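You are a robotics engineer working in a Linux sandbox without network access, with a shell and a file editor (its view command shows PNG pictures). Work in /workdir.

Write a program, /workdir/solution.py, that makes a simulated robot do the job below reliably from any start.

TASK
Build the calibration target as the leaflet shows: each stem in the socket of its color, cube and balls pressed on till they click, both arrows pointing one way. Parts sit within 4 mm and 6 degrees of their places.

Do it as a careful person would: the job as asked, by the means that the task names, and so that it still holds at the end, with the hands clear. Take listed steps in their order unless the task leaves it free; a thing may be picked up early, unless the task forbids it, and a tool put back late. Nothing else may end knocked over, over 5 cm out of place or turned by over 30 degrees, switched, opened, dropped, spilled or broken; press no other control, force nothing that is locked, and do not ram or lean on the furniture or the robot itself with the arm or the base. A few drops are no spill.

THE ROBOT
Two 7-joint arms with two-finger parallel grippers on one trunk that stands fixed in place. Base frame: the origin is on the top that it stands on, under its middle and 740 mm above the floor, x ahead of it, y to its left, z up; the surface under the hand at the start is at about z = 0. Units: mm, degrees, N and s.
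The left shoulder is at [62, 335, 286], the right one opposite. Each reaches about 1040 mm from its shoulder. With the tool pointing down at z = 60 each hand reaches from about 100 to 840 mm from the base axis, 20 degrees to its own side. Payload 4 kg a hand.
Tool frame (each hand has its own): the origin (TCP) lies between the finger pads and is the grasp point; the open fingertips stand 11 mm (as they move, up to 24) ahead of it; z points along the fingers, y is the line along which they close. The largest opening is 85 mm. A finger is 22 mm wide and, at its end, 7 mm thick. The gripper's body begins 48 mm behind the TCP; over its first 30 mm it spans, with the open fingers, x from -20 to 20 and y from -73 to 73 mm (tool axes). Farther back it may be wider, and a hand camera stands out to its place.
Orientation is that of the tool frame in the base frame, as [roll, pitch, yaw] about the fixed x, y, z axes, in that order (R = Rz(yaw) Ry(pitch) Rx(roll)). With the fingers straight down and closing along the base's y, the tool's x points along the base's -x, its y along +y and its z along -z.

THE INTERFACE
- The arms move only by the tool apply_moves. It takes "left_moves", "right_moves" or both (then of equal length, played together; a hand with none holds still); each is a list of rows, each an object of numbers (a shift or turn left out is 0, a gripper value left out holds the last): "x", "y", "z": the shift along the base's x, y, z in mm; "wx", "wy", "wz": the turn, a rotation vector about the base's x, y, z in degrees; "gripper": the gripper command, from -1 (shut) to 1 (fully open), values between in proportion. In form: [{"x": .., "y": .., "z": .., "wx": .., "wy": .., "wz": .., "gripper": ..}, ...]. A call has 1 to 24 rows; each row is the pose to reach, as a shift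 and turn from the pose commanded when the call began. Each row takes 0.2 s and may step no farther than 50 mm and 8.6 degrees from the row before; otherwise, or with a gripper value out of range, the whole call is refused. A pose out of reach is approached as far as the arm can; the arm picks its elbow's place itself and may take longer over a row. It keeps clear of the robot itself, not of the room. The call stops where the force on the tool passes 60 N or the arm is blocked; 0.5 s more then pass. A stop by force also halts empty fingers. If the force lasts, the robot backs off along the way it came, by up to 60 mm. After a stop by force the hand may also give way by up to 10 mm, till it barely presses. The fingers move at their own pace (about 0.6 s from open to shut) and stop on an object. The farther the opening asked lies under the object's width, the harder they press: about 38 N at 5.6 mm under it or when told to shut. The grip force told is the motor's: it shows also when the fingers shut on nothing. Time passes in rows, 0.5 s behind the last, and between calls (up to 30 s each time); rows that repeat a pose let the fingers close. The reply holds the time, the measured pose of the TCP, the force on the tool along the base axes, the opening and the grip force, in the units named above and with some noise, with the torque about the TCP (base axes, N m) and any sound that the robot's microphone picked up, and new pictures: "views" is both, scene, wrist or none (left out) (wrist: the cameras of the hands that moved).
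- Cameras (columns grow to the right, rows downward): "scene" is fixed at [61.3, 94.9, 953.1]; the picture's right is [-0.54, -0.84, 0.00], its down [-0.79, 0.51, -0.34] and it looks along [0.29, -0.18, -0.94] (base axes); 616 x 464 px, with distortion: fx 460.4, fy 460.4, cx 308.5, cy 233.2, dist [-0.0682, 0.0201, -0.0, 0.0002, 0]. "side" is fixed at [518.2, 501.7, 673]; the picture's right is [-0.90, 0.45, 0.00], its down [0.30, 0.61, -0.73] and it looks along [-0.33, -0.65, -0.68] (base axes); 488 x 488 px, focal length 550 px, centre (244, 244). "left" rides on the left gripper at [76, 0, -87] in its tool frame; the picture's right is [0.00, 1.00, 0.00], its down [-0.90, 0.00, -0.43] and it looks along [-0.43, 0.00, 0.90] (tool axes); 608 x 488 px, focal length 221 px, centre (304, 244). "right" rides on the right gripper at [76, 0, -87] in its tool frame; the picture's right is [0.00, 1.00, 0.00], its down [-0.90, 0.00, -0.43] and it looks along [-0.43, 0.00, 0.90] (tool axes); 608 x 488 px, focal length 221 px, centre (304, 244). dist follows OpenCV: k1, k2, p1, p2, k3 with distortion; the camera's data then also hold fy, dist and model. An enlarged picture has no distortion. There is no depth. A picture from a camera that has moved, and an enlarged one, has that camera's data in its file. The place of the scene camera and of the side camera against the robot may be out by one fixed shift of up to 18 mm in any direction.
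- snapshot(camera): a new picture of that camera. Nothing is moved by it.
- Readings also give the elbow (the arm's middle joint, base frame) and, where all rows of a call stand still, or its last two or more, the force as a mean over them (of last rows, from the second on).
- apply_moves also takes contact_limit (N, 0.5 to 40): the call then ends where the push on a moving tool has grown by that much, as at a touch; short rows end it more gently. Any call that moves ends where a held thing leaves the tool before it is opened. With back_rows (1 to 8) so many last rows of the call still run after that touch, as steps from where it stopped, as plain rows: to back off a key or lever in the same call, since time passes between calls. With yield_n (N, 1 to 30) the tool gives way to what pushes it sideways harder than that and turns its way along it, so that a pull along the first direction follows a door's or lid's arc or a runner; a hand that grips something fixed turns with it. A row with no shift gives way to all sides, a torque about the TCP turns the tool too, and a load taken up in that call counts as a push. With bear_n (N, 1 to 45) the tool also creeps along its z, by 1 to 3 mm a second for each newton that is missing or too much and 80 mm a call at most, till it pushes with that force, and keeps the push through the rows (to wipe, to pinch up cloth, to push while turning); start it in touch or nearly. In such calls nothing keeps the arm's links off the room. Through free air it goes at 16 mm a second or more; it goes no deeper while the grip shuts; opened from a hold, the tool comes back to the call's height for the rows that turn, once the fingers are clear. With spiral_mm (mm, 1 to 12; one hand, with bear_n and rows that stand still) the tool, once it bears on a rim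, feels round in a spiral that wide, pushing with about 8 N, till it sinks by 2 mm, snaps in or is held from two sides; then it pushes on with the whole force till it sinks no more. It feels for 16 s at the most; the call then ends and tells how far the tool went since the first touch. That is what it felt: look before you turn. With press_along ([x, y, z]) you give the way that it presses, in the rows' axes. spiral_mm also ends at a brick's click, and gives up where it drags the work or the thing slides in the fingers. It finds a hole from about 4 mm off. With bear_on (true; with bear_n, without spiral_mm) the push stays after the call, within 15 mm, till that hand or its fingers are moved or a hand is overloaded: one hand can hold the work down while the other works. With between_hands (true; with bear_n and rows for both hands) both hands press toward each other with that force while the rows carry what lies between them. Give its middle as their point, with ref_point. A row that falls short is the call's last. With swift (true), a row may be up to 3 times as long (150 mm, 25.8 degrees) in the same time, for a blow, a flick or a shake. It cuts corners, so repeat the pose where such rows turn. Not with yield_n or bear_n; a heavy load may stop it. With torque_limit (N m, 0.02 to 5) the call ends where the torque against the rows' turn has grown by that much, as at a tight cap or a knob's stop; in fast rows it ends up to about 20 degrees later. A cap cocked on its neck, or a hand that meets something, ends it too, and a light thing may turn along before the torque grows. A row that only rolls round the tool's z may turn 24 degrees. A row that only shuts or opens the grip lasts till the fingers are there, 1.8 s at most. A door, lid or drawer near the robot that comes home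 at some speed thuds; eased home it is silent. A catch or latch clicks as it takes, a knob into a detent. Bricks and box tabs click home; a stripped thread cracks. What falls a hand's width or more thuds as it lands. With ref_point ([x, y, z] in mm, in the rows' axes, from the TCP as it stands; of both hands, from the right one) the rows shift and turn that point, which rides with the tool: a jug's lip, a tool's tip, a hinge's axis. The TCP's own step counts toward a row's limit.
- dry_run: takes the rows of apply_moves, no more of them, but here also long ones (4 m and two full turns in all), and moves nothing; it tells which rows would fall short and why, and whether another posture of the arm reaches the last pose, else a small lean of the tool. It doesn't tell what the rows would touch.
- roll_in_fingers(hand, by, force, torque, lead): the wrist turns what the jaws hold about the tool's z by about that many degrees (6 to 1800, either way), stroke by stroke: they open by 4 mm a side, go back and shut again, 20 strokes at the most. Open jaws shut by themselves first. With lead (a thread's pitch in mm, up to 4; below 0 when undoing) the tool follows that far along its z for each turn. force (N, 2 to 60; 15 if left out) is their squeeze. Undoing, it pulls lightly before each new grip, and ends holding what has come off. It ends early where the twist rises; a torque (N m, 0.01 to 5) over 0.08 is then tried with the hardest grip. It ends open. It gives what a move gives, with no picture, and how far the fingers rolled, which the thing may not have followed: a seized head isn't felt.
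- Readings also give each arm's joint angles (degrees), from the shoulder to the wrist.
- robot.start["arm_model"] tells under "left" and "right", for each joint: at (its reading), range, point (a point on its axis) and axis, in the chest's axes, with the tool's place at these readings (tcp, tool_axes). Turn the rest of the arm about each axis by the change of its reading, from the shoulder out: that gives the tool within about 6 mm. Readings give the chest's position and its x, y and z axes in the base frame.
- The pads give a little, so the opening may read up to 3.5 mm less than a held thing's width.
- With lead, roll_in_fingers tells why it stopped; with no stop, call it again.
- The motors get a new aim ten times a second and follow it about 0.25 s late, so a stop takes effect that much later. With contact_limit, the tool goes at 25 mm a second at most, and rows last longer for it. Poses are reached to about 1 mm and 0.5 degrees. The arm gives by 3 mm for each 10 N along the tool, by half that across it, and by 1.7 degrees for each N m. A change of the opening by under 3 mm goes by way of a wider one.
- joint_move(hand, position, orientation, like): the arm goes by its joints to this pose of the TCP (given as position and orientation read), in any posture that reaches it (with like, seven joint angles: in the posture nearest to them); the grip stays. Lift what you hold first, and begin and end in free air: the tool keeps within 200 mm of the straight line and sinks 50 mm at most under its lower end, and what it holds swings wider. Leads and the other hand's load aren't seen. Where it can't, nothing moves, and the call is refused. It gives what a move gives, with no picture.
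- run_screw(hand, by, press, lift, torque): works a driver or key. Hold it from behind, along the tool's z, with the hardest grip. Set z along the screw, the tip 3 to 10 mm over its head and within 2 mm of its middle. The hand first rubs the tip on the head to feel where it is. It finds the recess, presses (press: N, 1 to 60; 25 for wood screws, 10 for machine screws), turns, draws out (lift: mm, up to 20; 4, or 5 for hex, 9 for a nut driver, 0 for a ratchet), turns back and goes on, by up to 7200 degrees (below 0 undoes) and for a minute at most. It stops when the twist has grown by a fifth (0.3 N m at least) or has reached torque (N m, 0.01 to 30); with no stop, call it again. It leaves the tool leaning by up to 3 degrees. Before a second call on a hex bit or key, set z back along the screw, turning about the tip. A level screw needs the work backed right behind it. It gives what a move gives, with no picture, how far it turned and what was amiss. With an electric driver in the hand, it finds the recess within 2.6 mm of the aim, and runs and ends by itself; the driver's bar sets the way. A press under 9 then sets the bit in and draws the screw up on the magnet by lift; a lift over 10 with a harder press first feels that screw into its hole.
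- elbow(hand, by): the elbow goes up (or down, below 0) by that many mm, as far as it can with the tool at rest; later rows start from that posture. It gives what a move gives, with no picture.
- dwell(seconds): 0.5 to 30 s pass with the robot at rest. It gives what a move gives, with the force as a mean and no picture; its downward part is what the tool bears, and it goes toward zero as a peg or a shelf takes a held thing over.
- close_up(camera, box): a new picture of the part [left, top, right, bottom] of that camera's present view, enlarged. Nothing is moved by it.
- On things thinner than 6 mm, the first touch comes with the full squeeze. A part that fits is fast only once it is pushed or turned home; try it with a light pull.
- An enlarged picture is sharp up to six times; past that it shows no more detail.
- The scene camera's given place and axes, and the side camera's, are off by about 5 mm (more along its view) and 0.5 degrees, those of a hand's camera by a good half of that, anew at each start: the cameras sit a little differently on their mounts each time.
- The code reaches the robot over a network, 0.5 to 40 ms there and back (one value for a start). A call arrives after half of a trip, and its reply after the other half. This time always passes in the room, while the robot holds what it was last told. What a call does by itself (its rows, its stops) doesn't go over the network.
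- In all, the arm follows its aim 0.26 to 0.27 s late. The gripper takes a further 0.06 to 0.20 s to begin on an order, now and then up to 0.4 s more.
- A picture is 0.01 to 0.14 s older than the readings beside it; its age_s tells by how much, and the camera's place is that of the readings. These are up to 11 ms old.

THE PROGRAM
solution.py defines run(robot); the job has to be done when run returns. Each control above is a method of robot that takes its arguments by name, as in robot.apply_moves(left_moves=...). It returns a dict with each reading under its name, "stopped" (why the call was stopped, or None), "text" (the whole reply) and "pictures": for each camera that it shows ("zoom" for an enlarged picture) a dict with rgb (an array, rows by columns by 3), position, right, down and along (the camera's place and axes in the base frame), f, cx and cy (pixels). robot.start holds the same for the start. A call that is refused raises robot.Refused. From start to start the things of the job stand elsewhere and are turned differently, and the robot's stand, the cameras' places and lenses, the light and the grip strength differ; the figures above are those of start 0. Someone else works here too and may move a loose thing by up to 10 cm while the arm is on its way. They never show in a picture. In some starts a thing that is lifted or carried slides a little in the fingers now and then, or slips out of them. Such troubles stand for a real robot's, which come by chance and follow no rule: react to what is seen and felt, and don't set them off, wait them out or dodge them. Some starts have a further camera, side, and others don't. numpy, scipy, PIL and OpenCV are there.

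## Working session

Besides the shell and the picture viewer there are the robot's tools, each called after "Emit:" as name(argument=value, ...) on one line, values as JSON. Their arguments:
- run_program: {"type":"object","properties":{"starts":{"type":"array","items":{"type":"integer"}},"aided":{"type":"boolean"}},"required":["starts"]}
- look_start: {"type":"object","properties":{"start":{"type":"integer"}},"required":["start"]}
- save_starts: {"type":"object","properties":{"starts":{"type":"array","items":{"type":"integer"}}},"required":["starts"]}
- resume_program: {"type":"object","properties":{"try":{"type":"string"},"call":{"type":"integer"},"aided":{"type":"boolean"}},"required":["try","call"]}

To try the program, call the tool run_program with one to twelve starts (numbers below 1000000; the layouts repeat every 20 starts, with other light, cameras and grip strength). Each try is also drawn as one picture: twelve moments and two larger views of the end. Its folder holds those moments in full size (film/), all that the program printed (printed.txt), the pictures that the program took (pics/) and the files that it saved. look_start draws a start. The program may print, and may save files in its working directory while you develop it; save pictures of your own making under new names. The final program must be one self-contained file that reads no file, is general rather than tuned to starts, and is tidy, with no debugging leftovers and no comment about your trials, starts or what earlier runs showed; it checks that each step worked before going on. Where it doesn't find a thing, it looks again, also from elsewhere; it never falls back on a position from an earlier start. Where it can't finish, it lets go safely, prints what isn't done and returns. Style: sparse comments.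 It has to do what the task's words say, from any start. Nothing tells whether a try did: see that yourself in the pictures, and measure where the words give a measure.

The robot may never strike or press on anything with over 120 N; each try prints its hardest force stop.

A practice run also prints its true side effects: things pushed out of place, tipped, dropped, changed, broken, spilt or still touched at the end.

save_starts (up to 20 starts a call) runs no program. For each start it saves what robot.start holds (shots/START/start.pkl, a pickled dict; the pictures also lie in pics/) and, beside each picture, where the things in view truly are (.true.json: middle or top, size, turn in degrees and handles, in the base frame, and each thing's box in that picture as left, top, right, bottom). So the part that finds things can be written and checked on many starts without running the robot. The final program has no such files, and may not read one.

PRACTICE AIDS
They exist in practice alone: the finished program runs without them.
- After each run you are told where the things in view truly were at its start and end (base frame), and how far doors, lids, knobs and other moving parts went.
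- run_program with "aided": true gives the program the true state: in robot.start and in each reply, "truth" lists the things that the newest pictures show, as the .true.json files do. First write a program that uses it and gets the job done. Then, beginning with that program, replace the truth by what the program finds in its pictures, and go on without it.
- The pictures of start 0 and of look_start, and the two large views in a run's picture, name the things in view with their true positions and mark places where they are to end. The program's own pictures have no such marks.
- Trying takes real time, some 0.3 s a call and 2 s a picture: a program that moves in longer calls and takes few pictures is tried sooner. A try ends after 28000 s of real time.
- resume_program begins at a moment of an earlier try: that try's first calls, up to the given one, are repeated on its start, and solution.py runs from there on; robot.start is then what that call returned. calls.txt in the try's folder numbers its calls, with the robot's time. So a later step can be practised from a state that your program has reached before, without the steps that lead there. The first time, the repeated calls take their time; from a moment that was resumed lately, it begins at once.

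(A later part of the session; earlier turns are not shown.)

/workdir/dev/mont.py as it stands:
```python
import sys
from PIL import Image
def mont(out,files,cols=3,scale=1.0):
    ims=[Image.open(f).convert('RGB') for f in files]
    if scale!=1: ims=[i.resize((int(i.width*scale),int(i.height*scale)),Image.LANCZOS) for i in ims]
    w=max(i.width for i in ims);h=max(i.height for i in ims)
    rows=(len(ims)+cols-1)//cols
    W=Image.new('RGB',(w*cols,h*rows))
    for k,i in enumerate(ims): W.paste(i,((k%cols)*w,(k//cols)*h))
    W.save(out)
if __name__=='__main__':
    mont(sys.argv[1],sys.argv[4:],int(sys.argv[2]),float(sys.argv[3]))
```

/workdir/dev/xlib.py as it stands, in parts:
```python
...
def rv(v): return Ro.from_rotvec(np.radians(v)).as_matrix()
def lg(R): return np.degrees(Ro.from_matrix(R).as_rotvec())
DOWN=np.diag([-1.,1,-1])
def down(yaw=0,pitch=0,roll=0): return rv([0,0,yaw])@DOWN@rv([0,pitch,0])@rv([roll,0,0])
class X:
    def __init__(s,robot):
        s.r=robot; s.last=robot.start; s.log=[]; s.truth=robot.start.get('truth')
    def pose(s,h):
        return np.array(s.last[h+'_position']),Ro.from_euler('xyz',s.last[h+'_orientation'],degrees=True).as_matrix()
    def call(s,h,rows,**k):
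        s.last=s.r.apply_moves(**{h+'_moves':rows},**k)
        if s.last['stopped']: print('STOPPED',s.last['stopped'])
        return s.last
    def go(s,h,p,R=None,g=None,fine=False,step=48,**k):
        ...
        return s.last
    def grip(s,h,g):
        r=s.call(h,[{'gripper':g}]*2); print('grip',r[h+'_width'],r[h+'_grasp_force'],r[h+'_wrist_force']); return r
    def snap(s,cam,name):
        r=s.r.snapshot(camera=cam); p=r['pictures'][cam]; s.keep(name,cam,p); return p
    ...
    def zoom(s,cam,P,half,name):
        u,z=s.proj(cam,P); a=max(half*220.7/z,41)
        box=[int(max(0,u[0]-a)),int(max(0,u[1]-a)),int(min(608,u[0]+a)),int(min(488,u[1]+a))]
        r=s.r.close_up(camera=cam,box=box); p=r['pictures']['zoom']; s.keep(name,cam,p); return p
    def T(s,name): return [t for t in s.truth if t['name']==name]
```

Emit:
run_program(starts=[15], aided=true)

```text
start 15: the program ran to its end; ended at 85 s after 112 calls; force stops 0; side effects: none; picture: runs/003_start15/film.png
truly, at the start (base frame, mm): target base middle [329.0, 75.0, 23.0], turned 87.0 degrees; green stem middle [377.0, 435.0, 58.0], turned -130.0 degrees; red stem middle [345.0, 397.0, 38.0], turned -130.0 degrees; blue stem middle [313.0, 358.0, 68.0], turned -130.0 degrees; yellow stem middle [281.0, 320.0, 48.0], turned -130.0 degrees; marker ball middle [403.0, -112.0, 16.0], turned -24.0 degrees; marker ball middle [276.0, -161.0, 16.0], turned -44.0 degrees; marker ball middle [185.0, 173.0, 16.0], turned 53.0 degrees; marker ball middle [269.0, -70.0, 16.0], turned -22.0 degrees; code cube middle [143.0, 38.0, 20.0], turned 115.0 degrees; leaflet middle [556.0, 44.0, 133.0], turned -87.0 degrees; stem holder middle [329.0, 377.0, 11.0], turned -130.0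 degrees; pen pot middle [555.0, 500.0, 49.0], turned -90.0 degrees; notebook middle [555.0, -320.0, 7.0], turned -96.0 degrees
truly, at the end (base frame, mm): target base middle [329.0, 75.0, 23.0], turned 87.0 degrees; green stem middle [377.0, 435.0, 58.0], turned -130.0 degrees; red stem middle [345.0, 397.0, 38.0], turned -130.0 degrees; blue stem middle [313.0, 358.0, 68.0], turned -130.0 degrees; yellow stem middle [281.0, 320.0, 48.0], turned -130.0 degrees; marker ball middle [403.0, -112.0, 16.0], turned -24.0 degrees; marker ball middle [276.0, -161.0, 16.0], turned -44.0 degrees; marker ball middle [185.0, 173.0, 16.0], turned 53.0 degrees; marker ball middle [269.0, -70.0, 16.0], turned -22.0 degrees; code cube middle [143.0, 38.0, 20.0], turned 115.0 degrees; leaflet middle [556.0, 44.0, 133.0], turned -87.0 degrees; stem holder middle [329.0, 377.0, 11.0], turned -130.0 degrees; pen pot middle [555.0, 500.0, 49.0], turned -90.0 degrees
[{'name': 'target base', 'centre': [329.0, 75.0, 23.0], 'size': [176.0, 176.0, 46.0], 'yaw': 87.0, 'tilt': 0, 'foot_top_z': [0.0, 46.0]}]
go err right [455, -64, 330] [457.3 -64.8 329.2] [ 0.   0.1 -0. ] [19.7, 24.8, -22.8, 72.6, 9.5, 84.2, 138.4]
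0 [329.3, 76.1, 200.3] [-179.9, -0.3, -179.7] [40.7, 32.1, -24.8, 86.5, 14.0, 64.7, 112.1] 10.7
0 [329.3, 75.7, 120.6] [-179.7, 0.0, 179.8] [42.9, 37.6, -21.4, 93.0, 16.4, 52.7, 109.5] 18.9
0 [319.3, 74.8, 69.7] [-179.7, 0.0, -179.7] [44.6, 41.7, -20.0, 97.0, 19.0, 44.9, 106.7] 27.2
45 [329.7, 75.7, 119.4] [-179.9, -0.2, -135.1] [35.4, 40.6, -34.1, 92.8, 26.5, 55.0, 146.3] 36.3
90 [329.7, 75.3, 120.4] [179.7, 0.0, -90.2] [22.4, 52.0, -62.0, 92.3, 48.8, 66.8, 173.9] 45.3
go err right [329.  75. 120.] [330.1  73.7 120.8] [ 0.  -0.  23.8] [23.7, 91.6, -117.3, 92.8, 90.3, 117.4, 175.2]
135 [330.1, 73.7, 120.8] [180.0, 0.0, -68.8] [23.7, 91.6, -117.3, 92.8, 90.3, 117.4, 175.2] 52.9
go err right [329.  75. 120.] [330.1  73.7 120.8] [ 0.  -0.  68.8] [23.7, 91.6, -117.3, 92.8, 90.3, 117.4, 175.2]
180 [330.1, 73.7, 120.8] [180.0, 0.0, -68.8] [23.7, 91.6, -117.3, 92.8, 90.3, 117.4, 175.2] 59.4
go err right [329.  75. 200.] [330.1  73.7 120.8] [ 0.  -0.  68.8] [23.7, 91.6, -117.3, 92.8, 90.3, 117.4, 175.2]
180 [330.1, 73.7, 120.8] [180.0, 0.0, -68.8] [23.7, 91.6, -117.3, 92.8, 90.3, 117.4, 175.2] 65.8
90 [329.2, 74.5, 198.9] [-179.9, 0.0, -89.8] [19.5, 70.7, -102.8, 86.4, 71.1, 103.3, 159.9] 74.2
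0 [329.1, 74.7, 199.1] [180.0, -0.1, 179.9] [18.0, 61.3, -89.9, 86.1, 61.3, 91.8, 75.4] 84.3
time: 84.3
left_position: [397.3, 370.3, 380.3]
left_orientation: [-180.0, 0.1, 180.0]
left_wrist_force: [0.0, 0.8, -0.2]
left_moment: [0.0, -0.02, -0.02]
left_width: 85.5
left_grasp_force: 0.1
left_joint angles: [105.1, -29.0, 76.7, 91.1, 28.3, 95.4, 152.7]
left_elbow: [120.6, 518.0, 654.6]
right_position: [329.1, 74.7, 199.1]
right_orientation: [180.0, -0.1, 179.9]
right_wrist_force: [0.1, 0.9, -0.5]
right_moment: [0.0, -0.06, 0.0]
right_width: 85.2
right_grasp_force: 0.1
right_joint angles: [18.0, 61.3, -89.9, 86.1, 61.3, 91.8, 75.4]
right_elbow: [411.0, -229.8, 494.3]
right joints allow a turn about the tool's z of: [350.0, -110.0]
chest position: [0.1, -0.0, 285.7]
chest axes: [[1.0, 0.0, 0.0], [0.0, 1.0, 0.0], [0.0, 0.0, 1.0]]
```

```bash
cd /workdir; R=runs/003_start15; python3 dev/mont.py dev/m.png 3 1 $R/{b0,b1,b2,bz0,bz1,bz2,bp2,bp3,bp4}.png
```

```text
(no output)
```

View /workdir/dev/m.png

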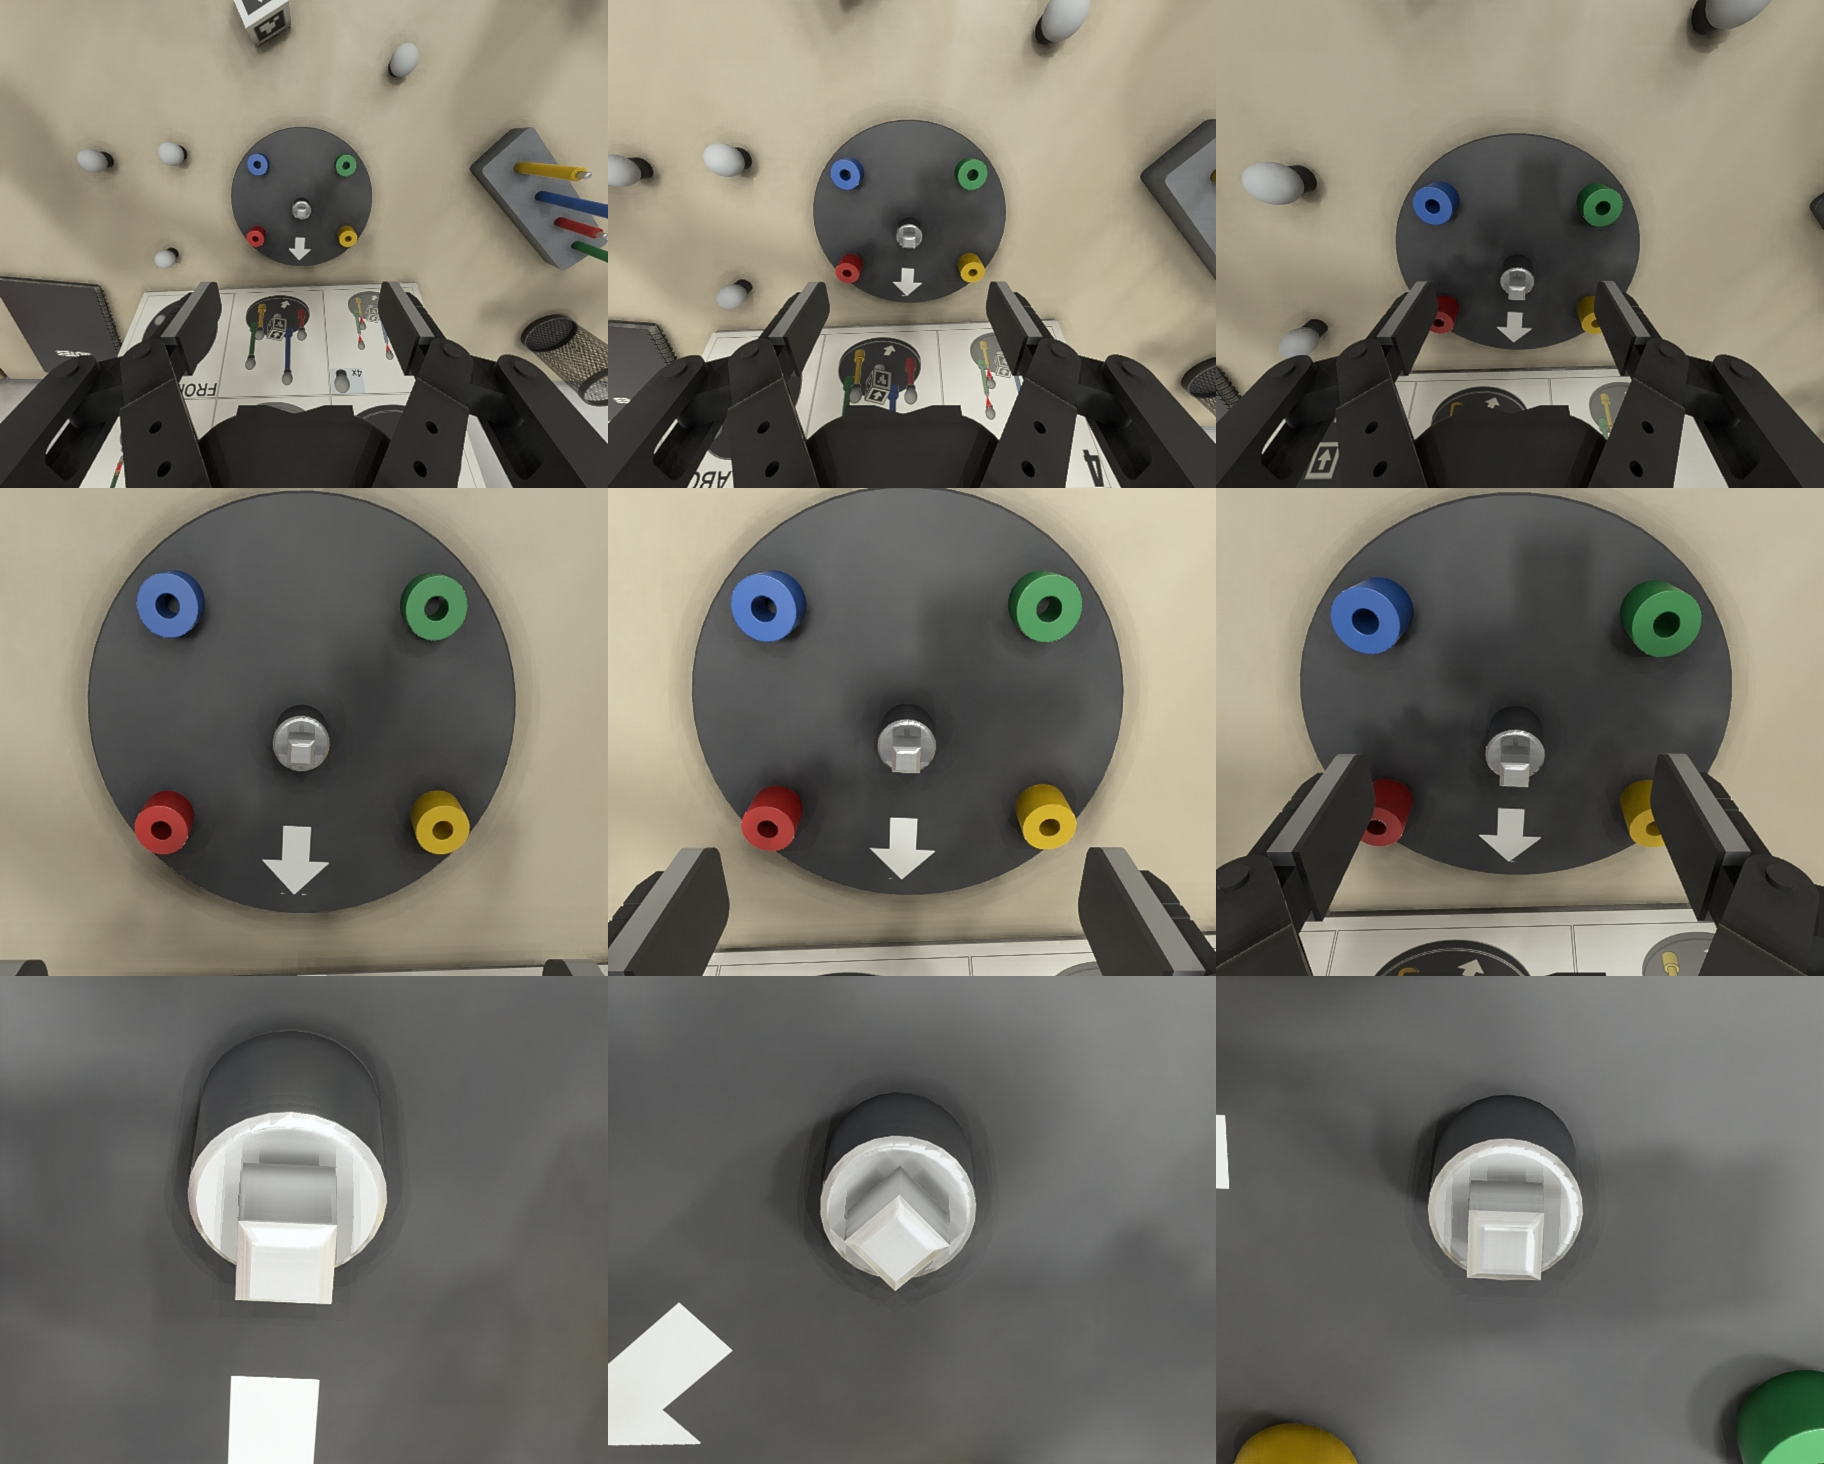

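```bash
cd /workdir; cat > dev/e2.py <<'EOF'
def run(robot):
    x=X(robot)
    h='right'
    def rep(t):
        p,R=x.pose(h); print(t,x.last['time'],p,lg(R@DOWN.T),x.last[h+'_wrist_force'],x.last[h+'_joint angles'])
    x.go('right',[455,-64,330])
    x.go('right',[300,-100,200],down(0));rep('at')
    for i in range(3): x.call(h,[{}]);rep('hold')
    for i in range(2): x.last=robot.dwell(seconds=1.0);rep('dwell')
    for i in range(8): x.call(h,[{'x':0.3}]);rep('x+.3')
    for i in range(8): x.call(h,[{'x':-0.3}]);rep('x-.3')
    for i in range(4): x.call(h,[{'y':1}]);rep('y+1')
    for i in range(4): x.call(h,[{'y':-1}]);rep('y-1')
    for i in range(3): x.call(h,[{'z':-5}]);rep('z-5')
    for i in range(3): x.call(h,[{'z':5}]);rep('z+5')
    x.call(h,[{'z':-5*i} for i in range(1,11)]);rep('z-50')
    x.call(h,[{}]);rep('hold')
    x.call(h,[{'z':50}]);rep('z+50')
    x.call(h,[{}]);rep('hold')
    x.call(h,[{}]);rep('hold')
    r=robot.dry_run(right_moves=[{'x':-220,'y':100,'z':-180}]);print(r)
    r=robot.dry_run(right_moves=[{'x':-286,'y':-27,'z':-180}]);print(r['text'])
    r=robot.dry_run(right_moves=[{'x':-300,'y':100,'z':0}]);print(r['text'])
    r=robot.dry_run(right_moves=[{'wz':170}]);print(r['text'])
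EOF
cat dev/xlib.py dev/e2.py > solution.py
```

```text
(no output)
```

Emit:
run_program(starts=[15], aided=true)

```text
start 15: the program ran to its end; ended at 36 s after 46 calls; force stops 0; side effects: none; picture: runs/004_start15/film.png
truly, at the start (base frame, mm): target base middle [329.0, 75.0, 23.0], turned 87.0 degrees; green stem middle [377.0, 435.0, 58.0], turned -130.0 degrees; red stem middle [345.0, 397.0, 38.0], turned -130.0 degrees; blue stem middle [313.0, 358.0, 68.0], turned -130.0 degrees; yellow stem middle [281.0, 320.0, 48.0], turned -130.0 degrees; marker ball middle [403.0, -112.0, 16.0], turned -24.0 degrees; marker ball middle [276.0, -161.0, 16.0], turned -44.0 degrees; marker ball middle [185.0, 173.0, 16.0], turned 53.0 degrees; marker ball middle [269.0, -70.0, 16.0], turned -22.0 degrees; code cube middle [143.0, 38.0, 20.0], turned 115.0 degrees; leaflet middle [556.0, 44.0, 133.0], turned -87.0 degrees; stem holder middle [329.0, 377.0, 11.0], turned -130.0 degrees; pen pot middle [555.0, 500.0, 49.0], turned -90.0 degrees; notebook middle [555.0, -320.0, 7.0], turned -96.0 degrees
truly, at the end (base frame, mm): target base middle [329.0, 75.0, 23.0], turned 87.0 degrees; green stem middle [377.0, 435.0, 58.0], turned -130.0 degrees; red stem middle [345.0, 397.0, 38.0], turned -130.0 degrees; blue stem middle [313.0, 358.0, 68.0], turned -130.0 degrees; yellow stem middle [281.0, 320.0, 48.0], turned -130.0 degrees; marker ball middle [403.0, -112.0, 16.0], turned -24.0 degrees; marker ball middle [276.0, -161.0, 16.0], turned -44.0 degrees; marker ball middle [185.0, 173.0, 16.0], turned 53.0 degrees; marker ball middle [269.0, -70.0, 16.0], turned -22.0 degrees; code cube middle [143.0, 38.0, 20.0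], turned 115.0 degrees; leaflet middle [556.0, 44.0, 133.0], turned -87.0 degrees; stem holder middle [329.0, 377.0, 11.0], turned -130.0 degrees; pen pot middle [555.0, 500.0, 49.0], turned -90.0 degrees; notebook middle [555.0, -320.0, 7.0], turned -96.0 degrees
'tilt': 0, 'foot_top_z': [0.0, 46.0]}, {'name': 'green stem', 'centre': [377.0, 435.0, 58.0], 'size': [12.0, 12.0, 104.0], 'yaw': -130.0, 'tilt': 0, 'foot_top_z': [6.0, 110.0]}, {'name': 'red stem', 'centre': [345.0, 397.0, 38.0], 'size': [12.0, 12.0, 64.0], 'yaw': -130.0, 'tilt': 0, 'foot_top_z': [6.0, 70.0]}, {'name': 'blue stem', 'centre': [313.0, 358.0, 68.0], 'size': [12.0, 12.0, 124.0], 'yaw': -130.0, 'tilt': 0, 'foot_top_z': [6.0, 130.0]}, {'name': 'yellow stem', 'centre': [281.0, 320.0, 48.0], 'size': [12.0, 12.0, 84.0], 'yaw': -130.0, 'tilt': 0, 'foot_top_z': [6.0, 90.0]}, {'name': 'marker ball', 'centre': [403.0, -112.0, 16.0], 'size': [25.0, 23.0, 31.0], 'yaw': -24.0, 'tilt': 0, 'foot_top_z': [0.0, 31.0]}, {'name': 'marker ball', 'centre': [276.0, -161.0, 16.0], 'size': [25.0, 23.0, 31.0], 'yaw': -44.0, 'tilt': 0, 'foot_top_z': [0.0, 31.0]}, {'name': 'marker ball', 'centre': [185.0, 173.0, 16.0], 'size': [25.0, 23.0, 31.0], 'yaw': 53.0, 'tilt': 0, 'foot_top_z': [0.0, 31.0]}, {'name': 'marker ball', 'centre': [269.0, -70.0, 16.0], 'size': [25.0, 23.0, 31.0], 'yaw': -22.0, 'tilt': 0, 'foot_top_z': [0.0, 31.0]}, {'name': 'code cube', 'centre': [143.0, 38.0, 20.0], 'size': [40.0, 40.0, 40.0], 'yaw': 115.0, 'tilt': 0, 'foot_top_z': [0.0, 40.0]}, {'name': 'leaflet', 'centre': [556.0, 44.0, 133.0], 'size': [420.0, 193.0, 265.0], 'yaw': -87.0, 'tilt': 0, 'foot_top_z': [0.0, 265.0]}, {'name': 'stem holder', 'centre': [329.0, 377.0, 11.0], 'size': [210.0, 60.0, 22.0], 'yaw': -130.0, 'tilt': 0, 'foot_top_z': [0.0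, 22.0]}, {'name': 'pen pot', 'centre': [555.0, 500.0, 49.0], 'size': [80.0, 80.0, 98.0], 'yaw': -90.0, 'tilt': 0, 'foot_top_z': [0.0, 98.0]}, {'name': 'notebook', 'centre': [555.0, -320.0, 7.0], 'size': [155.0, 210.0, 13.0], 'yaw': -96.0, 'tilt': 0, 'foot_top_z': [0.0, 13.0]}], 'pictures': {}}
right hand would fall short: row 1 (row 1: joint 4 at its end (1 is at the shoulder); short by 106.0 mm and 0.0 degrees; no clear posture reaches the last pose from here; it does with the tool turned by [0.0, -15.0, 0.0] degrees about the base axes)
right hand would fall short: row 1 (row 1: the arm would meet the robot's body; short by 65.0 mm and 0.0 degrees; no clear posture reaches the last pose from here; it does with the tool turned by [-30.0, 0.0, 0.0] degrees about the base axes)
right hand would fall short: row 1 (row 1: joint 6, 7 at its end (1 is at the shoulder); short by 1.0 mm and 45.0 degrees; another posture of the arm reaches the last pose)
```

```bash
cd /workdir; cat $(ls -d runs/* | tail -1)/printed.txt
```

```text
go err right [300, -100, 200] [301.5 -97.7 199.6] [0.  0.2 0.1] [21.4, 13.4, -26.8, 114.8, 7.6, 53.4, 127.7]
at 2.9 [301.5 -97.7 199.6] [-0.  -0.2 -0.1] [0.0, 0.7, -0.1] [21.4, 13.4, -26.8, 114.8, 7.6, 53.4, 127.7]
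hold 3.6 [302.  -97.5 199.6] [-0.  -0.1 -0.1] [0.1, 0.4, -0.4] [21.4, 13.5, -26.8, 114.7, 7.6, 53.5, 127.8]
hold 4.4 [302.  -97.6 199.6] [-0.  -0.1 -0.1] [0.5, -0.6, -0.9] [21.4, 13.5, -26.8, 114.7, 7.6, 53.5, 127.8]
hold 5.1 [302.  -97.6 199.6] [-0.  -0.1 -0.1] [0.5, 0.0, -0.6] [21.4, 13.5, -26.8, 114.7, 7.6, 53.5, 127.8]
dwell 6.7 [302.  -97.6 199.6] [-0.  -0.1 -0.1] [0.0, -0.7, -0.2] [21.4, 13.5, -26.8, 114.7, 7.6, 53.5, 127.8]
dwell 8.2 [302.  -97.6 199.6] [-0.  -0.1 -0.1] [0.3, -0.7, 0.3] [21.4, 13.5, -26.8, 114.7, 7.6, 53.5, 127.8]
x+.3 8.9 [302.  -97.5 198.7] [-0.  -0.1 -0.1] [1.3, 0.4, 0.0] [21.4, 13.6, -26.8, 114.8, 7.7, 53.3, 127.7]
x+.3 9.7 [302.1 -97.5 198.8] [-0.  -0.1 -0.1] [-0.2, 0.2, 0.2] [21.4, 13.6, -26.8, 114.8, 7.7, 53.3, 127.7]
x+.3 10.4 [301.4 -98.2 198.7] [-0.  -0.1 -0.1] [0.9, -0.6, 0.2] [21.3, 13.4, -26.8, 114.9, 7.6, 53.2, 127.9]
x+.3 11.2 [301.4 -98.1 198.7] [-0.  -0.1 -0.1] [0.3, -0.5, 0.1] [21.3, 13.4, -26.8, 114.9, 7.6, 53.2, 127.9]
x+.3 11.9 [301.4 -98.2 198.7] [-0.  -0.1 -0.1] [-0.5, -0.7, -0.5] [21.3, 13.5, -26.8, 114.9, 7.6, 53.2, 127.9]
x+.3 12.7 [301.4 -98.2 198.7] [-0.  -0.1 -0.1] [0.1, -1.0, 0.0] [21.3, 13.5, -26.8, 114.9, 7.6, 53.2, 127.9]
x+.3 13.4 [301.4 -98.1 198.7] [-0.  -0.1 -0.1] [-0.3, 0.7, 0.0] [21.3, 13.5, -26.8, 114.9, 7.6, 53.2, 127.9]
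x+.3 14.2 [302.4 -98.8 197.5] [-0.  -0.1 -0.1] [-1.2, -0.1, 0.0] [21.2, 13.6, -26.7, 115.0, 7.7, 53.0, 128.0]
x-.3 14.9 [302.3 -99.3 198.6] [-0.  -0.1 -0.2] [0.6, 0.0, -0.4] [21.1, 13.4, -26.7, 115.0, 7.6, 53.1, 128.1]
x-.3 15.7 [302.3 -99.  198.2] [-0.  -0.1 -0.1] [-0.7, 0.8, -0.2] [21.2, 13.5, -26.7, 115.0, 7.6, 53.1, 128.0]
x-.3 16.4 [302.3 -99.  198.2] [-0.  -0.1 -0.1] [-0.1, 0.7, -0.6] [21.2, 13.5, -26.7, 115.0, 7.6, 53.1, 128.0]
x-.3 17.1 [300.8 -99.5 199.3] [-0.  -0.1 -0.1] [0.0, 0.4, -0.7] [21.2, 13.2, -26.8, 115.1, 7.5, 53.2, 128.0]
x-.3 17.9 [300.8 -99.5 199.2] [-0.  -0.1 -0.1] [0.2, -0.3, -0.4] [21.2, 13.2, -26.8, 115.1, 7.5, 53.2, 128.0]
x-.3 18.6 [300.8 -99.5 199.2] [-0.  -0.1 -0.1] [-1.0, 0.3, -0.3] [21.2, 13.2, -26.8, 115.1, 7.5, 53.2, 128.0]
x-.3 19.4 [300.8 -99.5 199.3] [-0.  -0.1 -0.1] [-0.2, 0.3, -0.5] [21.2, 13.2, -26.8, 115.1, 7.5, 53.2, 128.0]
x-.3 20.1 [300.8 -99.5 199.3] [-0.  -0.1 -0.1] [0.2, 0.4, -0.9] [21.2, 13.2, -26.8, 115.1, 7.5, 53.2, 128.0]
y+1 20.9 [300.  -98.  199.3] [-0.  -0.1 -0.1] [0.0, -0.5, 0.6] [21.4, 13.3, -26.9, 115.0, 7.6, 53.3, 127.7]
y+1 21.6 [299.  -97.5 199.3] [-0.  -0.1 -0.1] [0.5, -0.7, -0.3] [21.6, 13.3, -26.9, 115.1, 7.6, 53.2, 127.5]
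y+1 22.4 [299.5 -96.5 198.9] [-0.  -0.1 -0.1] [0.4, 0.7, 1.0] [21.6, 13.4, -26.9, 114.9, 7.6, 53.3, 127.4]
y+1 23.1 [300.  -95.6 198.9] [-0.  -0.1 -0.1] [0.1, 0.4, 0.7] [21.7, 13.6, -26.9, 114.8, 7.7, 53.3, 127.3]
y-1 23.9 [300.  -95.7 199. ] [-0.  -0.1 -0.1] [0.3, 0.2, 0.1] [21.7, 13.6, -26.9, 114.8, 7.7, 53.3, 127.3]
y-1 24.6 [300.2 -97.6 198.8] [-0.  -0.1 -0.1] [-0.3, -0.6, 0.5] [21.5, 13.4, -26.9, 115.0, 7.6, 53.2, 127.6]
y-1 25.4 [299.7 -98.2 199. ] [-0.  -0.1 -0.1] [0.5, -0.5, -0.3] [21.4, 13.3, -26.9, 115.1, 7.6, 53.2, 127.7]
y-1 26.1 [299.3 -99.1 198.9] [-0.  -0.1 -0.1] [0.1, -0.4, 0.3] [21.3, 13.2, -26.9, 115.3, 7.5, 53.1, 127.8]
z-5 26.8 [299.1 -99.9 193.1] [-0.  -0.1 -0.1] [-0.6, -0.4, 0.1] [21.4, 13.6, -26.8, 116.0, 7.8, 52.1, 127.5]
z-5 27.6 [299.2 -99.4 188.7] [-0.1  0.  -0.1] [0.2, 0.1, 0.3] [21.6, 14.2, -26.7, 116.3, 8.2, 51.3, 127.1]
z-5 28.3 [299.2 -99.2 184.2] [-0.  -0.1 -0.1] [-0.6, 0.3, -0.3] [21.8, 14.6, -26.7, 116.8, 8.6, 50.3, 126.7]
z+5 29.1 [300.4 -99.6 189.1] [-0.  -0.1 -0.1] [1.1, -0.2, -0.1] [21.4, 14.2, -26.8, 116.2, 8.2, 51.3, 127.2]
z+5 29.8 [300.8 -98.  194.2] [-0.  -0.1 -0.2] [-0.3, 0.3, -0.5] [21.4, 13.9, -26.9, 115.5, 8.0, 52.3, 127.3]
z+5 30.6 [300.  -98.  199.4] [-0.  -0.1 -0.1] [-0.3, 0.0, 0.2] [21.2, 13.3, -27.1, 115.0, 7.6, 53.2, 127.6]
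z-50 33.1 [300.  -98.6 148.8] [-0.1  0.  -0.1] [-0.1, -0.2, 0.0] [23.2, 18.8, -25.7, 120.0, 11.8, 43.6, 123.6]
hold 33.9 [300.  -98.7 148.8] [-0.  -0.1 -0.1] [-0.5, 0.2, 0.0] [23.2, 18.7, -25.7, 120.0, 11.8, 43.5, 123.6]
z+50 34.6 [ 298.8 -100.1  198.7] [ 0.2 -0.1  0. ] [-0.1, -0.3, 1.0] [20.1, 13.1, -28.0, 115.5, 7.6, 52.9, 127.9]
hold 35.4 [ 298.8 -100.5  198.3] [ 0.1  0.1 -0.1] [0.7, -0.6, -0.7] [20.1, 13.3, -28.0, 115.4, 7.6, 53.1, 128.0]
hold 36.1 [ 298.8 -100.6  198.2] [ 0.   0.1 -0.1] [0.2, 0.0, -0.8] [20.1, 13.3, -28.0, 115.4, 7.6, 53.1, 128.0]
{'stopped': None, 'text': "right hand would fall short: row 1 (row 1: the arm would meet the robot's body; short by 33.0 mm and 0.0 degrees; no clear posture reaches the last pose from here; it does with the tool turned by [0.0, 15.0, 0.0] degrees about the base axes)", 'right hand would fall short': "row 1 (row 1: the arm would meet the robot's body; short by 33.0 mm and 0.0 degrees; no clear posture reaches the last pose from here; it does with the tool turned by [0.0, 15.0, 0.0] degrees about the base axes)", 'truth': [{'name': 'target base', 'centre': [329.0, 75.0, 23.0], 'size': [176.0, 176.0, 46.0], 'yaw': 87.0, 'tilt': 0, 'foot_top_z': [0.0, 46.0]}, {'name': 'green stem', 'centre': [377.0, 435.0, 58.0], 'size': [12.0, 12.0, 104.0], 'yaw': -130.0, 'tilt': 0, 'foot_top_z': [6.0, 110.0]}, {'name': 'red stem', 'centre': [345.0, 397.0, 38.0], 'size': [12.0, 12.0, 64.0], 'yaw': -130.0, 'tilt': 0, 'foot_top_z': [6.0, 70.0]}, {'name': 'blue stem', 'centre': [313.0, 358.0, 68.0], 'size': [12.0, 12.0, 124.0], 'yaw': -130.0, 'tilt': 0, 'foot_top_z': [6.0, 130.0]}, {'name': 'yellow stem', 'centre': [281.0, 320.0, 48.0], 'size': [12.0, 12.0, 84.0], 'yaw': -130.0, 'tilt': 0, 'foot_top_z': [6.0, 90.0]}, {'name': 'marker ball', 'centre':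 [403.0, -112.0, 16.0], 'size': [25.0, 23.0, 31.0], 'yaw': -24.0, 'tilt': 0, 'foot_top_z': [0.0, 31.0]}, {'name': 'marker ball', 'centre': [276.0, -161.0, 16.0], 'size': [25.0, 23.0, 31.0], 'yaw': -44.0, 'tilt': 0, 'foot_top_z': [0.0, 31.0]}, {'name': 'marker ball', 'centre': [185.0, 173.0, 16.0], 'size': [25.0, 23.0, 31.0], 'yaw': 53.0, 'tilt': 0, 'foot_top_z': [0.0, 31.0]}, {'name': 'marker ball', 'centre': [269.0, -70.0, 16.0], 'size': [25.0, 23.0, 31.0], 'yaw': -22.0, 'tilt': 0, 'foot_top_z': [0.0, 31.0]}, {'name': 'code cube', 'centre': [143.0, 38.0, 20.0], 'size': [40.0, 40.0, 40.0], 'yaw': 115.0, 'tilt': 0, 'foot_top_z': [0.0, 40.0]}, {'name': 'leaflet', 'centre': [556.0, 44.0, 133.0], 'size': [420.0, 193.0, 265.0], 'yaw': -87.0, 'tilt': 0, 'foot_top_z': [0.0, 265.0]}, {'name': 'stem holder', 'centre': [329.0, 377.0, 11.0], 'size': [210.0, 60.0, 22.0], 'yaw': -130.0, 'tilt': 0, 'foot_top_z': [0.0, 22.0]}, {'name': 'pen pot', 'centre': [555.0, 500.0, 49.0], 'size': [80.0, 80.0, 98.0], 'yaw': -90.0, 'tilt': 0, 'foot_top_z': [0.0, 98.0]}, {'name': 'notebook', 'centre': [555.0, -320.0, 7.0], 'size': [155.0, 210.0, 13.0], 'yaw': -96.0, 'tilt': 0, 'foot_top_z': [0.0, 13.0]}], 'pictures': {}}
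right hand would fall short: row 1 (row 1: joint 4 at its end (1 is at the shoulder); short by 106.0 mm and 0.0 degrees; no clear posture reaches the last pose from here; it does with the tool turned by [0.0, -15.0, 0.0] degrees about the base axes)
right hand would fall short: row 1 (row 1: the arm would meet the robot's body; short by 65.0 mm and 0.0 degrees; no clear posture reaches the last pose from here; it does with the tool turned by [-30.0, 0.0, 0.0] degrees about the base axes)
right hand would fall short: row 1 (row 1: joint 6, 7 at its end (1 is at the shoulder); short by 1.0 mm and 45.0 degrees; another posture of the arm reaches the last pose)
```

```bash
cd /workdir
python3 - <<'EOF'
s=open('dev/xlib.py').read()
a=s.index('    def go(');b=s.index('    def grip(')
s=s[:a]+'''    def sync(s,h): s.cmd[h]=s.pose(h)
    def go(s,h,p,R=None,g=None,step=48,**k):
        for it in range(4):
            p0,R0=s.cmd[h]
            if R is None: R=R0
            d=np.array(p)-p0; w=lg(R@R0.T)
            n=max(1,math.ceil(np.linalg.norm(d)/step),math.ceil(np.linalg.norm(w)/8.4))
            m=min(n,24)
            rows=[dict(zip(('x','y','z','wx','wy','wz'),map(float,np.r_[d,w]*(i/n)))) for i in range(1,m+1)]
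            if g is not None:
                for r in rows: r['gripper']=g
            s.call(h,rows,**k)
            s.cmd[h]=(p0+d*m/n,rv(w*m/n)@R0)
            if s.last['stopped']: s.sync(h); break
            if m==n: break
        p0,R0=s.pose(h)
        e=np.linalg.norm(np.array(p)-p0)
        if e>2: print('go err',h,p,p0,lg(R@R0.T),s.last[h+'_joint angles'])
        return s.last
    def jm(s,h,p,R,**k):
        s.last=s.r.joint_move(hand=h,position=list(map(float,p)),orientation=list(map(float,Ro.from_matrix(R).as_euler('xyz',degrees=True))),**k)
        s.cmd[h]=(np.array(p,float),R); print('jm',s.last['time'],s.last['stopped'],s.pose(h)[0],s.last[h+'_joint angles'])
    def rep(s,h,t=''):
        p,R=s.pose(h); L=s.last
        extra=[l for l in L['text'].split('\\n') if not l.startswith(('time','left_','right_','chest','left joints','right joints'))]
        print(t,L['time'],p,lg(R@s.cmd[h][1].T),'F',L[h+'_wrist_force'],'M',L[h+'_moment'],'w',L[h+'_width'],L[h+'_grasp_force'],extra)
'''+s[b:]
s=s.replace("s.truth=robot.start.get('truth')","s.truth=robot.start.get('truth'); s.cmd={h:s.pose(h) for h in ('left','right')}")
open('dev/xlib.py','w').write(s)
EOF
cat > dev/e3.py <<'EOF'
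def run(robot):
    x=X(robot)
    x.go('left',[397,371,380]); x.go('right',[455,-64,330])
    S=np.array([300,-80,280.])
    RL=np.array([[0,0,1],[-1,0,0],[0,-1,0.]]).T
    RL=np.array([RL[:,0],np.cross(RL[:,2],RL[:,0]),RL[:,2]]).T
    RL=rv([-25,0,0])@RL
    x.go('right',[300,-150,330])
    x.jm('left',[300,230,230],RL)
    h='right'
    x.go(h,[300,-80,220],down(0))
    x.snap('left','g0'); x.zoom('left',[300,-80,340],170,'gz0')
    x.go(h,[300,-80,220],down(-90))
    x.snap('left','g1'); x.zoom('left',[300,-80,340],170,'gz1')
    x.go(h,[300,-80,220],g=-0.2); x.grip(h,-0.2); x.zoom('left',[300,-80,280],90,'gz2')
    x.grip(h,-1); x.zoom('left',[300,-80,280],90,'gz3')
    x.go(h,[269,-70,80],down(0),g=0.1)
    x.snap(h,'ball0'); x.zoom(h,[269,-70,16],25,'ballz0')
    x.go(h,[269,-70,25],step=15); x.rep(h)
    x.zoom(h,[269,-70,16],25,'ballz1')
    x.grip(h,-1); x.rep(h)
    x.go(h,[269,-70,100]); x.rep(h)
    x.zoom(h,[269,-70,95],25,'ballz2')
    x.go(h,[300,60,270]); x.rep(h)
    x.zoom('left',[300,60,270],40,'ballz3')
    x.go(h,[300,60,280],rv([45,0,0])@down(0)); x.rep(h)
    x.zoom('left',[300,60,280],30,'ballz4')
    x.go(h,[269,-70,100],down(0)); x.rep(h)
    x.go(h,[269,-70,25],step=15); x.rep(h)
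    x.grip(h,0.1)
    x.go(h,[269,-70,150],g=1)
    x.go(h,[143,38,150],down(-65))
    x.zoom(h,[143,38,20],45,'cubez0')
    x.go(h,[143,38,30],step=15); x.rep(h)
    x.grip(h,-1); x.rep(h)
    x.go(h,[143,38,150]); x.rep(h)
    x.zoom(h,[143,38,140],45,'cubez1')
    x.go(h,[300,40,280],rv([60,0,0])@down(0)); x.rep(h)
    x.zoom('left',[300,40,280],45,'cubez2')
EOF
cat dev/xlib.py dev/e3.py > solution.py
```

```text
(no output)
```

Emit:
run_program(starts=[15])

```text
start 15: the program crashed; ended at 3 s after 4 calls; force stops 0; side effects: none; picture: runs/005_start15/film.png
truly, at the start (base frame, mm): target base middle [329.0, 75.0, 23.0], turned 87.0 degrees; green stem middle [377.0, 435.0, 58.0], turned -130.0 degrees; red stem middle [345.0, 397.0, 38.0], turned -130.0 degrees; blue stem middle [313.0, 358.0, 68.0], turned -130.0 degrees; yellow stem middle [281.0, 320.0, 48.0], turned -130.0 degrees; marker ball middle [403.0, -112.0, 16.0], turned -24.0 degrees; marker ball middle [276.0, -161.0, 16.0], turned -44.0 degrees; marker ball middle [185.0, 173.0, 16.0], turned 53.0 degrees; marker ball middle [269.0, -70.0, 16.0], turned -22.0 degrees; code cube middle [143.0, 38.0, 20.0], turned 115.0 degrees; leaflet middle [556.0, 44.0, 133.0], turned -87.0 degrees; stem holder middle [329.0, 377.0, 11.0], turned -130.0 degrees; pen pot middle [555.0, 500.0, 49.0], turned -90.0 degrees; notebook middle [555.0, -320.0, 7.0], turned -96.0 degrees
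truly, at the end (base frame, mm): target base middle [329.0, 75.0, 23.0], turned 87.0 degrees; green stem middle [377.0, 435.0, 58.0], turned -130.0 degrees; red stem middle [345.0, 397.0, 38.0], turned -130.0 degrees; blue stem middle [313.0, 358.0, 68.0], turned -130.0 degrees; yellow stem middle [281.0, 320.0, 48.0], turned -130.0 degrees; marker ball middle [403.0, -112.0, 16.0], turned -24.0 degrees; marker ball middle [276.0, -161.0, 16.0], turned -44.0 degrees; marker ball middle [185.0, 173.0, 16.0], turned 53.0 degrees; marker ball middle [269.0, -70.0, 16.0], turned -22.0 degrees; code cube middle [143.0, 38.0, 20.0], turned 115.0 degrees; stem holder middle [329.0, 377.0, 11.0], turned -130.0 degrees; pen pot middle [555.0, 500.0, 49.0], turned -90.0 degrees; leaflet middle [556.0, 44.0, 133.0], turned -87.0 degrees; notebook middle [555.0, -320.0, 7.0], turned -96.0 degrees
go err right [455, -64, 330] [457.  -65.  329.3] [-0.1  0.1 -0. ] [19.6, 24.7, -22.8, 72.7, 9.4, 84.1, 138.4]
Traceback (most recent call last):
  File "solution.py", line 67, in run
    x.jm('left',[300,230,230],RL)
    ~~~~^^^^^^^^^^^^^^^^^^^^^^^^^
  File "solution.py", line 37, in jm
    s.last=s.r.joint_move(hand=h,position=list(map(float,p)),orientation=list(map(float,Ro.from_matrix(R).as_euler('xyz',degrees=True))),**k)
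           ~~~~~~~~~~~~~~^^^^^^^^^^^^^^^^^^^^^^^^^^^^^^^^^^^^^^^^^^^^^^^^^^^^^^^^^^^^^^^^^^^^^^^^^^^^^^^^^^^^^^^^^^^^^^^^^^^^^^^^^^^^^^^^^^^^
Refused: it found no way there; nothing moved
```

```bash
cd /workdir; python3 -c "
import pickle,numpy as np
np.set_printoptions(precision=2,suppress=True,linewidth=200)
for k in range(10):
  for n in ('b','bz'):
    d=pickle.load(open(f'runs/003_start15/{n}{k}.pkl','rb'));p,R=d['pose']['right'];c=d['pic']
    print(k,n,R.T@(c['position']-p),R.T@c['along']*100,R.T@c['right']*100,c['f'],c['cx'],c['cy'],c['rgb'].shape)
"
cat > dev/kin.py <<'EOF'
import numpy as np
from scipy.spatial.transform import Rotation as Ro
class Kin:
    def __init__(s,m,chest):
        s.q0=np.radians(m['at']); s.lim=np.radians(m['range'])
        s.P=np.array(m['point'])+chest; s.A=np.array(m['axis']); s.A/=np.linalg.norm(s.A,axis=1)[:,None]
        s.t=np.array(m['tcp'])+chest; s.R=Ro.from_matrix(np.array(m['tool_axes']).T).as_matrix()
    def fk(s,q):
        R=np.eye(3);t=np.zeros(3);P=[];A=[]
        Rs=Ro.from_rotvec(s.A*(q-s.q0)[:,None]).as_matrix()
        for p,a,r in zip(s.P,s.A,Rs):
            P.append(R@p+t);A.append(R@a); t=t+R@(p-r@p);R=R@r
        return R@s.t+t,R@s.R,np.array(P),np.array(A)
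    def ik(s,p,R,q,n=60):
        q=q.copy()
        for i in range(n):
            t,Rt,P,A=s.fk(q); e=np.r_[(p-t)/300,Ro.from_matrix(R@Rt.T).as_rotvec()]
            if np.linalg.norm(e)<1e-3: return q
            J=np.r_[np.cross(A,t-P).T/300,A.T]
            dq=J.T@np.linalg.solve(J@J.T+1e-3*np.eye(6),e); dq*=min(1,.4/np.abs(dq).max())
            q=np.clip(q+dq,s.lim[:,0],s.lim[:,1])
        return None
EOF
python3 -c "
import sys;sys.path.insert(0,'dev')
from kin import *;from xlib import *
d=pickle.load(open('shots/15/start.pkl','rb'))
K=Kin(d['arm_model']['left'],d['chest position'])
rng=np.random.default_rng(0)
for z in ([0,-1,-.3],[.5,-1,-.3],[1,-1,-.3],[1,-.5,-.3]):
  for P in ([300,230,280],[250,150,280],[300,100,280],[200,60,280]):
    zz=np.array(z)/np.linalg.norm(z); y=np.cross(zz,[0,0,1]);y/=np.linalg.norm(y);R=np.array([np.cross(y,zz),y,zz]).T
    best=None
    for i in range(20):
        q=K.ik(np.array(P),R,rng.uniform(K.lim[:,0],K.lim[:,1])*.8)
        if q is not None:
            m=np.degrees(np.minimum(q-K.lim[:,0],K.lim[:,1]-q)).min()
            if best is None or m>best[0]: best=(m,np.degrees(q),K.fk(q)[2][3])
    print(z,P,best)
"
```

```text
0 b [ 74.75   0.34 -86.91] [-43.09   0.07  90.25] [ -0.07 100.    -0.11] 220.7 304.0 244.0 (488, 608, 3)
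0 bz [ 74.75   0.34 -86.91] [-43.09   0.06  90.24] [ -0.08 100.    -0.1 ] 668.9 308.5 357.7 (488, 608, 3)
1 b [ 74.3    0.28 -87.3 ] [-43.02   0.11  90.28] [ -0.06 100.    -0.16] 220.7 304.0 244.0 (488, 608, 3)
1 bz [ 74.3    0.28 -87.2 ] [-43.02   0.11  90.28] [ -0.06 100.    -0.16] 494.0 305.1 275.3 (488, 608, 3)
2 b [ 74.7    0.24 -86.8 ] [-43.01   0.12  90.28] [ -0.01 100.    -0.14] 220.7 304.0 244.0 (488, 608, 3)
2 bz [ 74.7    0.24 -86.8 ] [-43.01   0.12  90.28] [ -0.01 100.    -0.13] 390.2 304.0 199.8 (488, 608, 3)
3 b [ 74.76  -0.78 -86.74] [-43.14   0.04  90.21] [ -0.01 100.    -0.05] 220.7 304.0 244.0 (488, 608, 3)
3 bz [ 74.76  -0.78 -86.74] [-43.14   0.04  90.21] [ -0.02 100.    -0.05] 489.5 304.0 275.1 (488, 608, 3)
4 b [ 75.79  -1.61 -87.21] [-43.04   0.04  90.26] [  0.04 100.    -0.03] 220.7 304.0 244.0 (488, 608, 3)
4 bz [ 75.79  -1.61 -87.11] [-43.03   0.05  90.27] [  0.04 100.    -0.03] 491.8 305.1 274.1 (488, 608, 3)
5 b [ 76.75  -1.55 -86.9 ] [-43.12  -0.07  90.23] [ 0.07 99.99  0.1 ] 220.7 304.0 244.0 (488, 608, 3)
5 bz [ 76.75  -1.55 -86.9 ] [-43.11  -0.07  90.23] [ 0.07 99.99  0.1 ] 494.0 304.0 270.9 (488, 608, 3)
6 b [ 76.75  -1.55 -86.9 ] [-43.12  -0.07  90.23] [ 0.07 99.99  0.1 ] 220.7 304.0 244.0 (488, 608, 3)
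6 bz [ 76.75  -1.55 -86.9 ] [-43.11  -0.07  90.23] [ 0.07 99.99  0.1 ] 494.0 304.0 270.9 (488, 608, 3)
7 b [ 76.75  -1.55 -86.9 ] [-43.12  -0.07  90.23] [ 0.07 99.99  0.1 ] 220.7 304.0 244.0 (488, 608, 3)
7 bz [ 76.75  -1.55 -86.9 ] [-43.11  -0.07  90.23] [ 0.07 99.99  0.1 ] 494.0 304.0 270.9 (488, 608, 3)
8 b [ 75.91  -1.69 -87.2 ] [-43.14  -0.06  90.22] [  0.04 100.     0.1 ] 220.7 304.0 244.0 (488, 608, 3)
8 bz [ 75.91  -1.69 -87.2 ] [-43.13  -0.06  90.22] [  0.05 100.     0.1 ] 664.8 304.0 355.5 (488, 608, 3)
9 b [ 74.65   0.67 -87.07] [-43.09   0.04  90.24] [  0.05 100.    -0.03] 220.7 304.0 244.0 (488, 608, 3)
9 bz [ 74.65   0.67 -87.07] [-43.1    0.04  90.24] [  0.04 100.    -0.03] 668.9 304.0 357.7 (488, 608, 3)
[0, -1, -0.3] [300, 230, 280] (np.float64(15.17618546161642), array([-66.05,  32.6 , -35.77, 129.82, 137.07, -74.42, -30.11]), array([144.89, 536.98, 642.14]))
[0, -1, -0.3] [250, 150, 280] (np.float64(0.44200124070674146), array([ -77.93,   81.2 , -104.63,  144.56,   23.31,   28.14,   52.77]), array([133.86, 738.43, 356.16]))
[0, -1, -0.3] [300, 100, 280] (np.float64(5.023278499229051), array([-64.57,  73.5 , -95.79, 139.98,  14.54,  16.49,  63.73]), array([221.42, 697.99, 411.23]))
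[0, -1, -0.3] [200, 60, 280] None
[0.5, -1, -0.3] [300, 230, 280] None
[0.5, -1, -0.3] [250, 150, 280] None
[0.5, -1, -0.3] [300, 100, 280] None
[0.5, -1, -0.3] [200, 60, 280] None
[1, -1, -0.3] [300, 230, 280] None
[1, -1, -0.3] [250, 150, 280] None
[1, -1, -0.3] [300, 100, 280] None
[1, -1, -0.3] [200, 60, 280] None
[1, -0.5, -0.3] [300, 230, 280] None
[1, -0.5, -0.3] [250, 150, 280] None
[1, -0.5, -0.3] [300, 100, 280] None
[1, -0.5, -0.3] [200, 60, 280] None
```

```bash
cd /workdir
python3 - <<'EOF'
s=open('dev/e3.py').read()
a=s.index('    RL=np.array([[0');b=s.index("    x.go('right',[300,-150")
s=s[:a]+"    zz=np.array([0,-1,-.3]);zz/=np.linalg.norm(zz); y=np.cross(zz,[0,0,1]);y/=np.linalg.norm(y);RL=np.array([np.cross(y,zz),y,zz]).T\n"+s[b:]
s=s.replace("x.jm('left',[300,230,230],RL)","x.jm('left',[300,230,280],RL,like=[-66.05,32.6,-35.77,129.82,137.07,-74.42,-30.11])")
s=s.replace("[300,-80,220]","[300,0,230]").replace("[300,-80,340]","[300,0,350]").replace("[300,-80,280]","[300,0,280]")
s=s.replace("[300,60,270]","[300,100,250]").replace("[300,60,280]","[300,120,290]").replace("[300,40,280]","[300,100,300]")
open('dev/e3.py','w').write(s)
EOF
cat dev/xlib.py dev/e3.py > solution.py
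```

```text
(no output)
```

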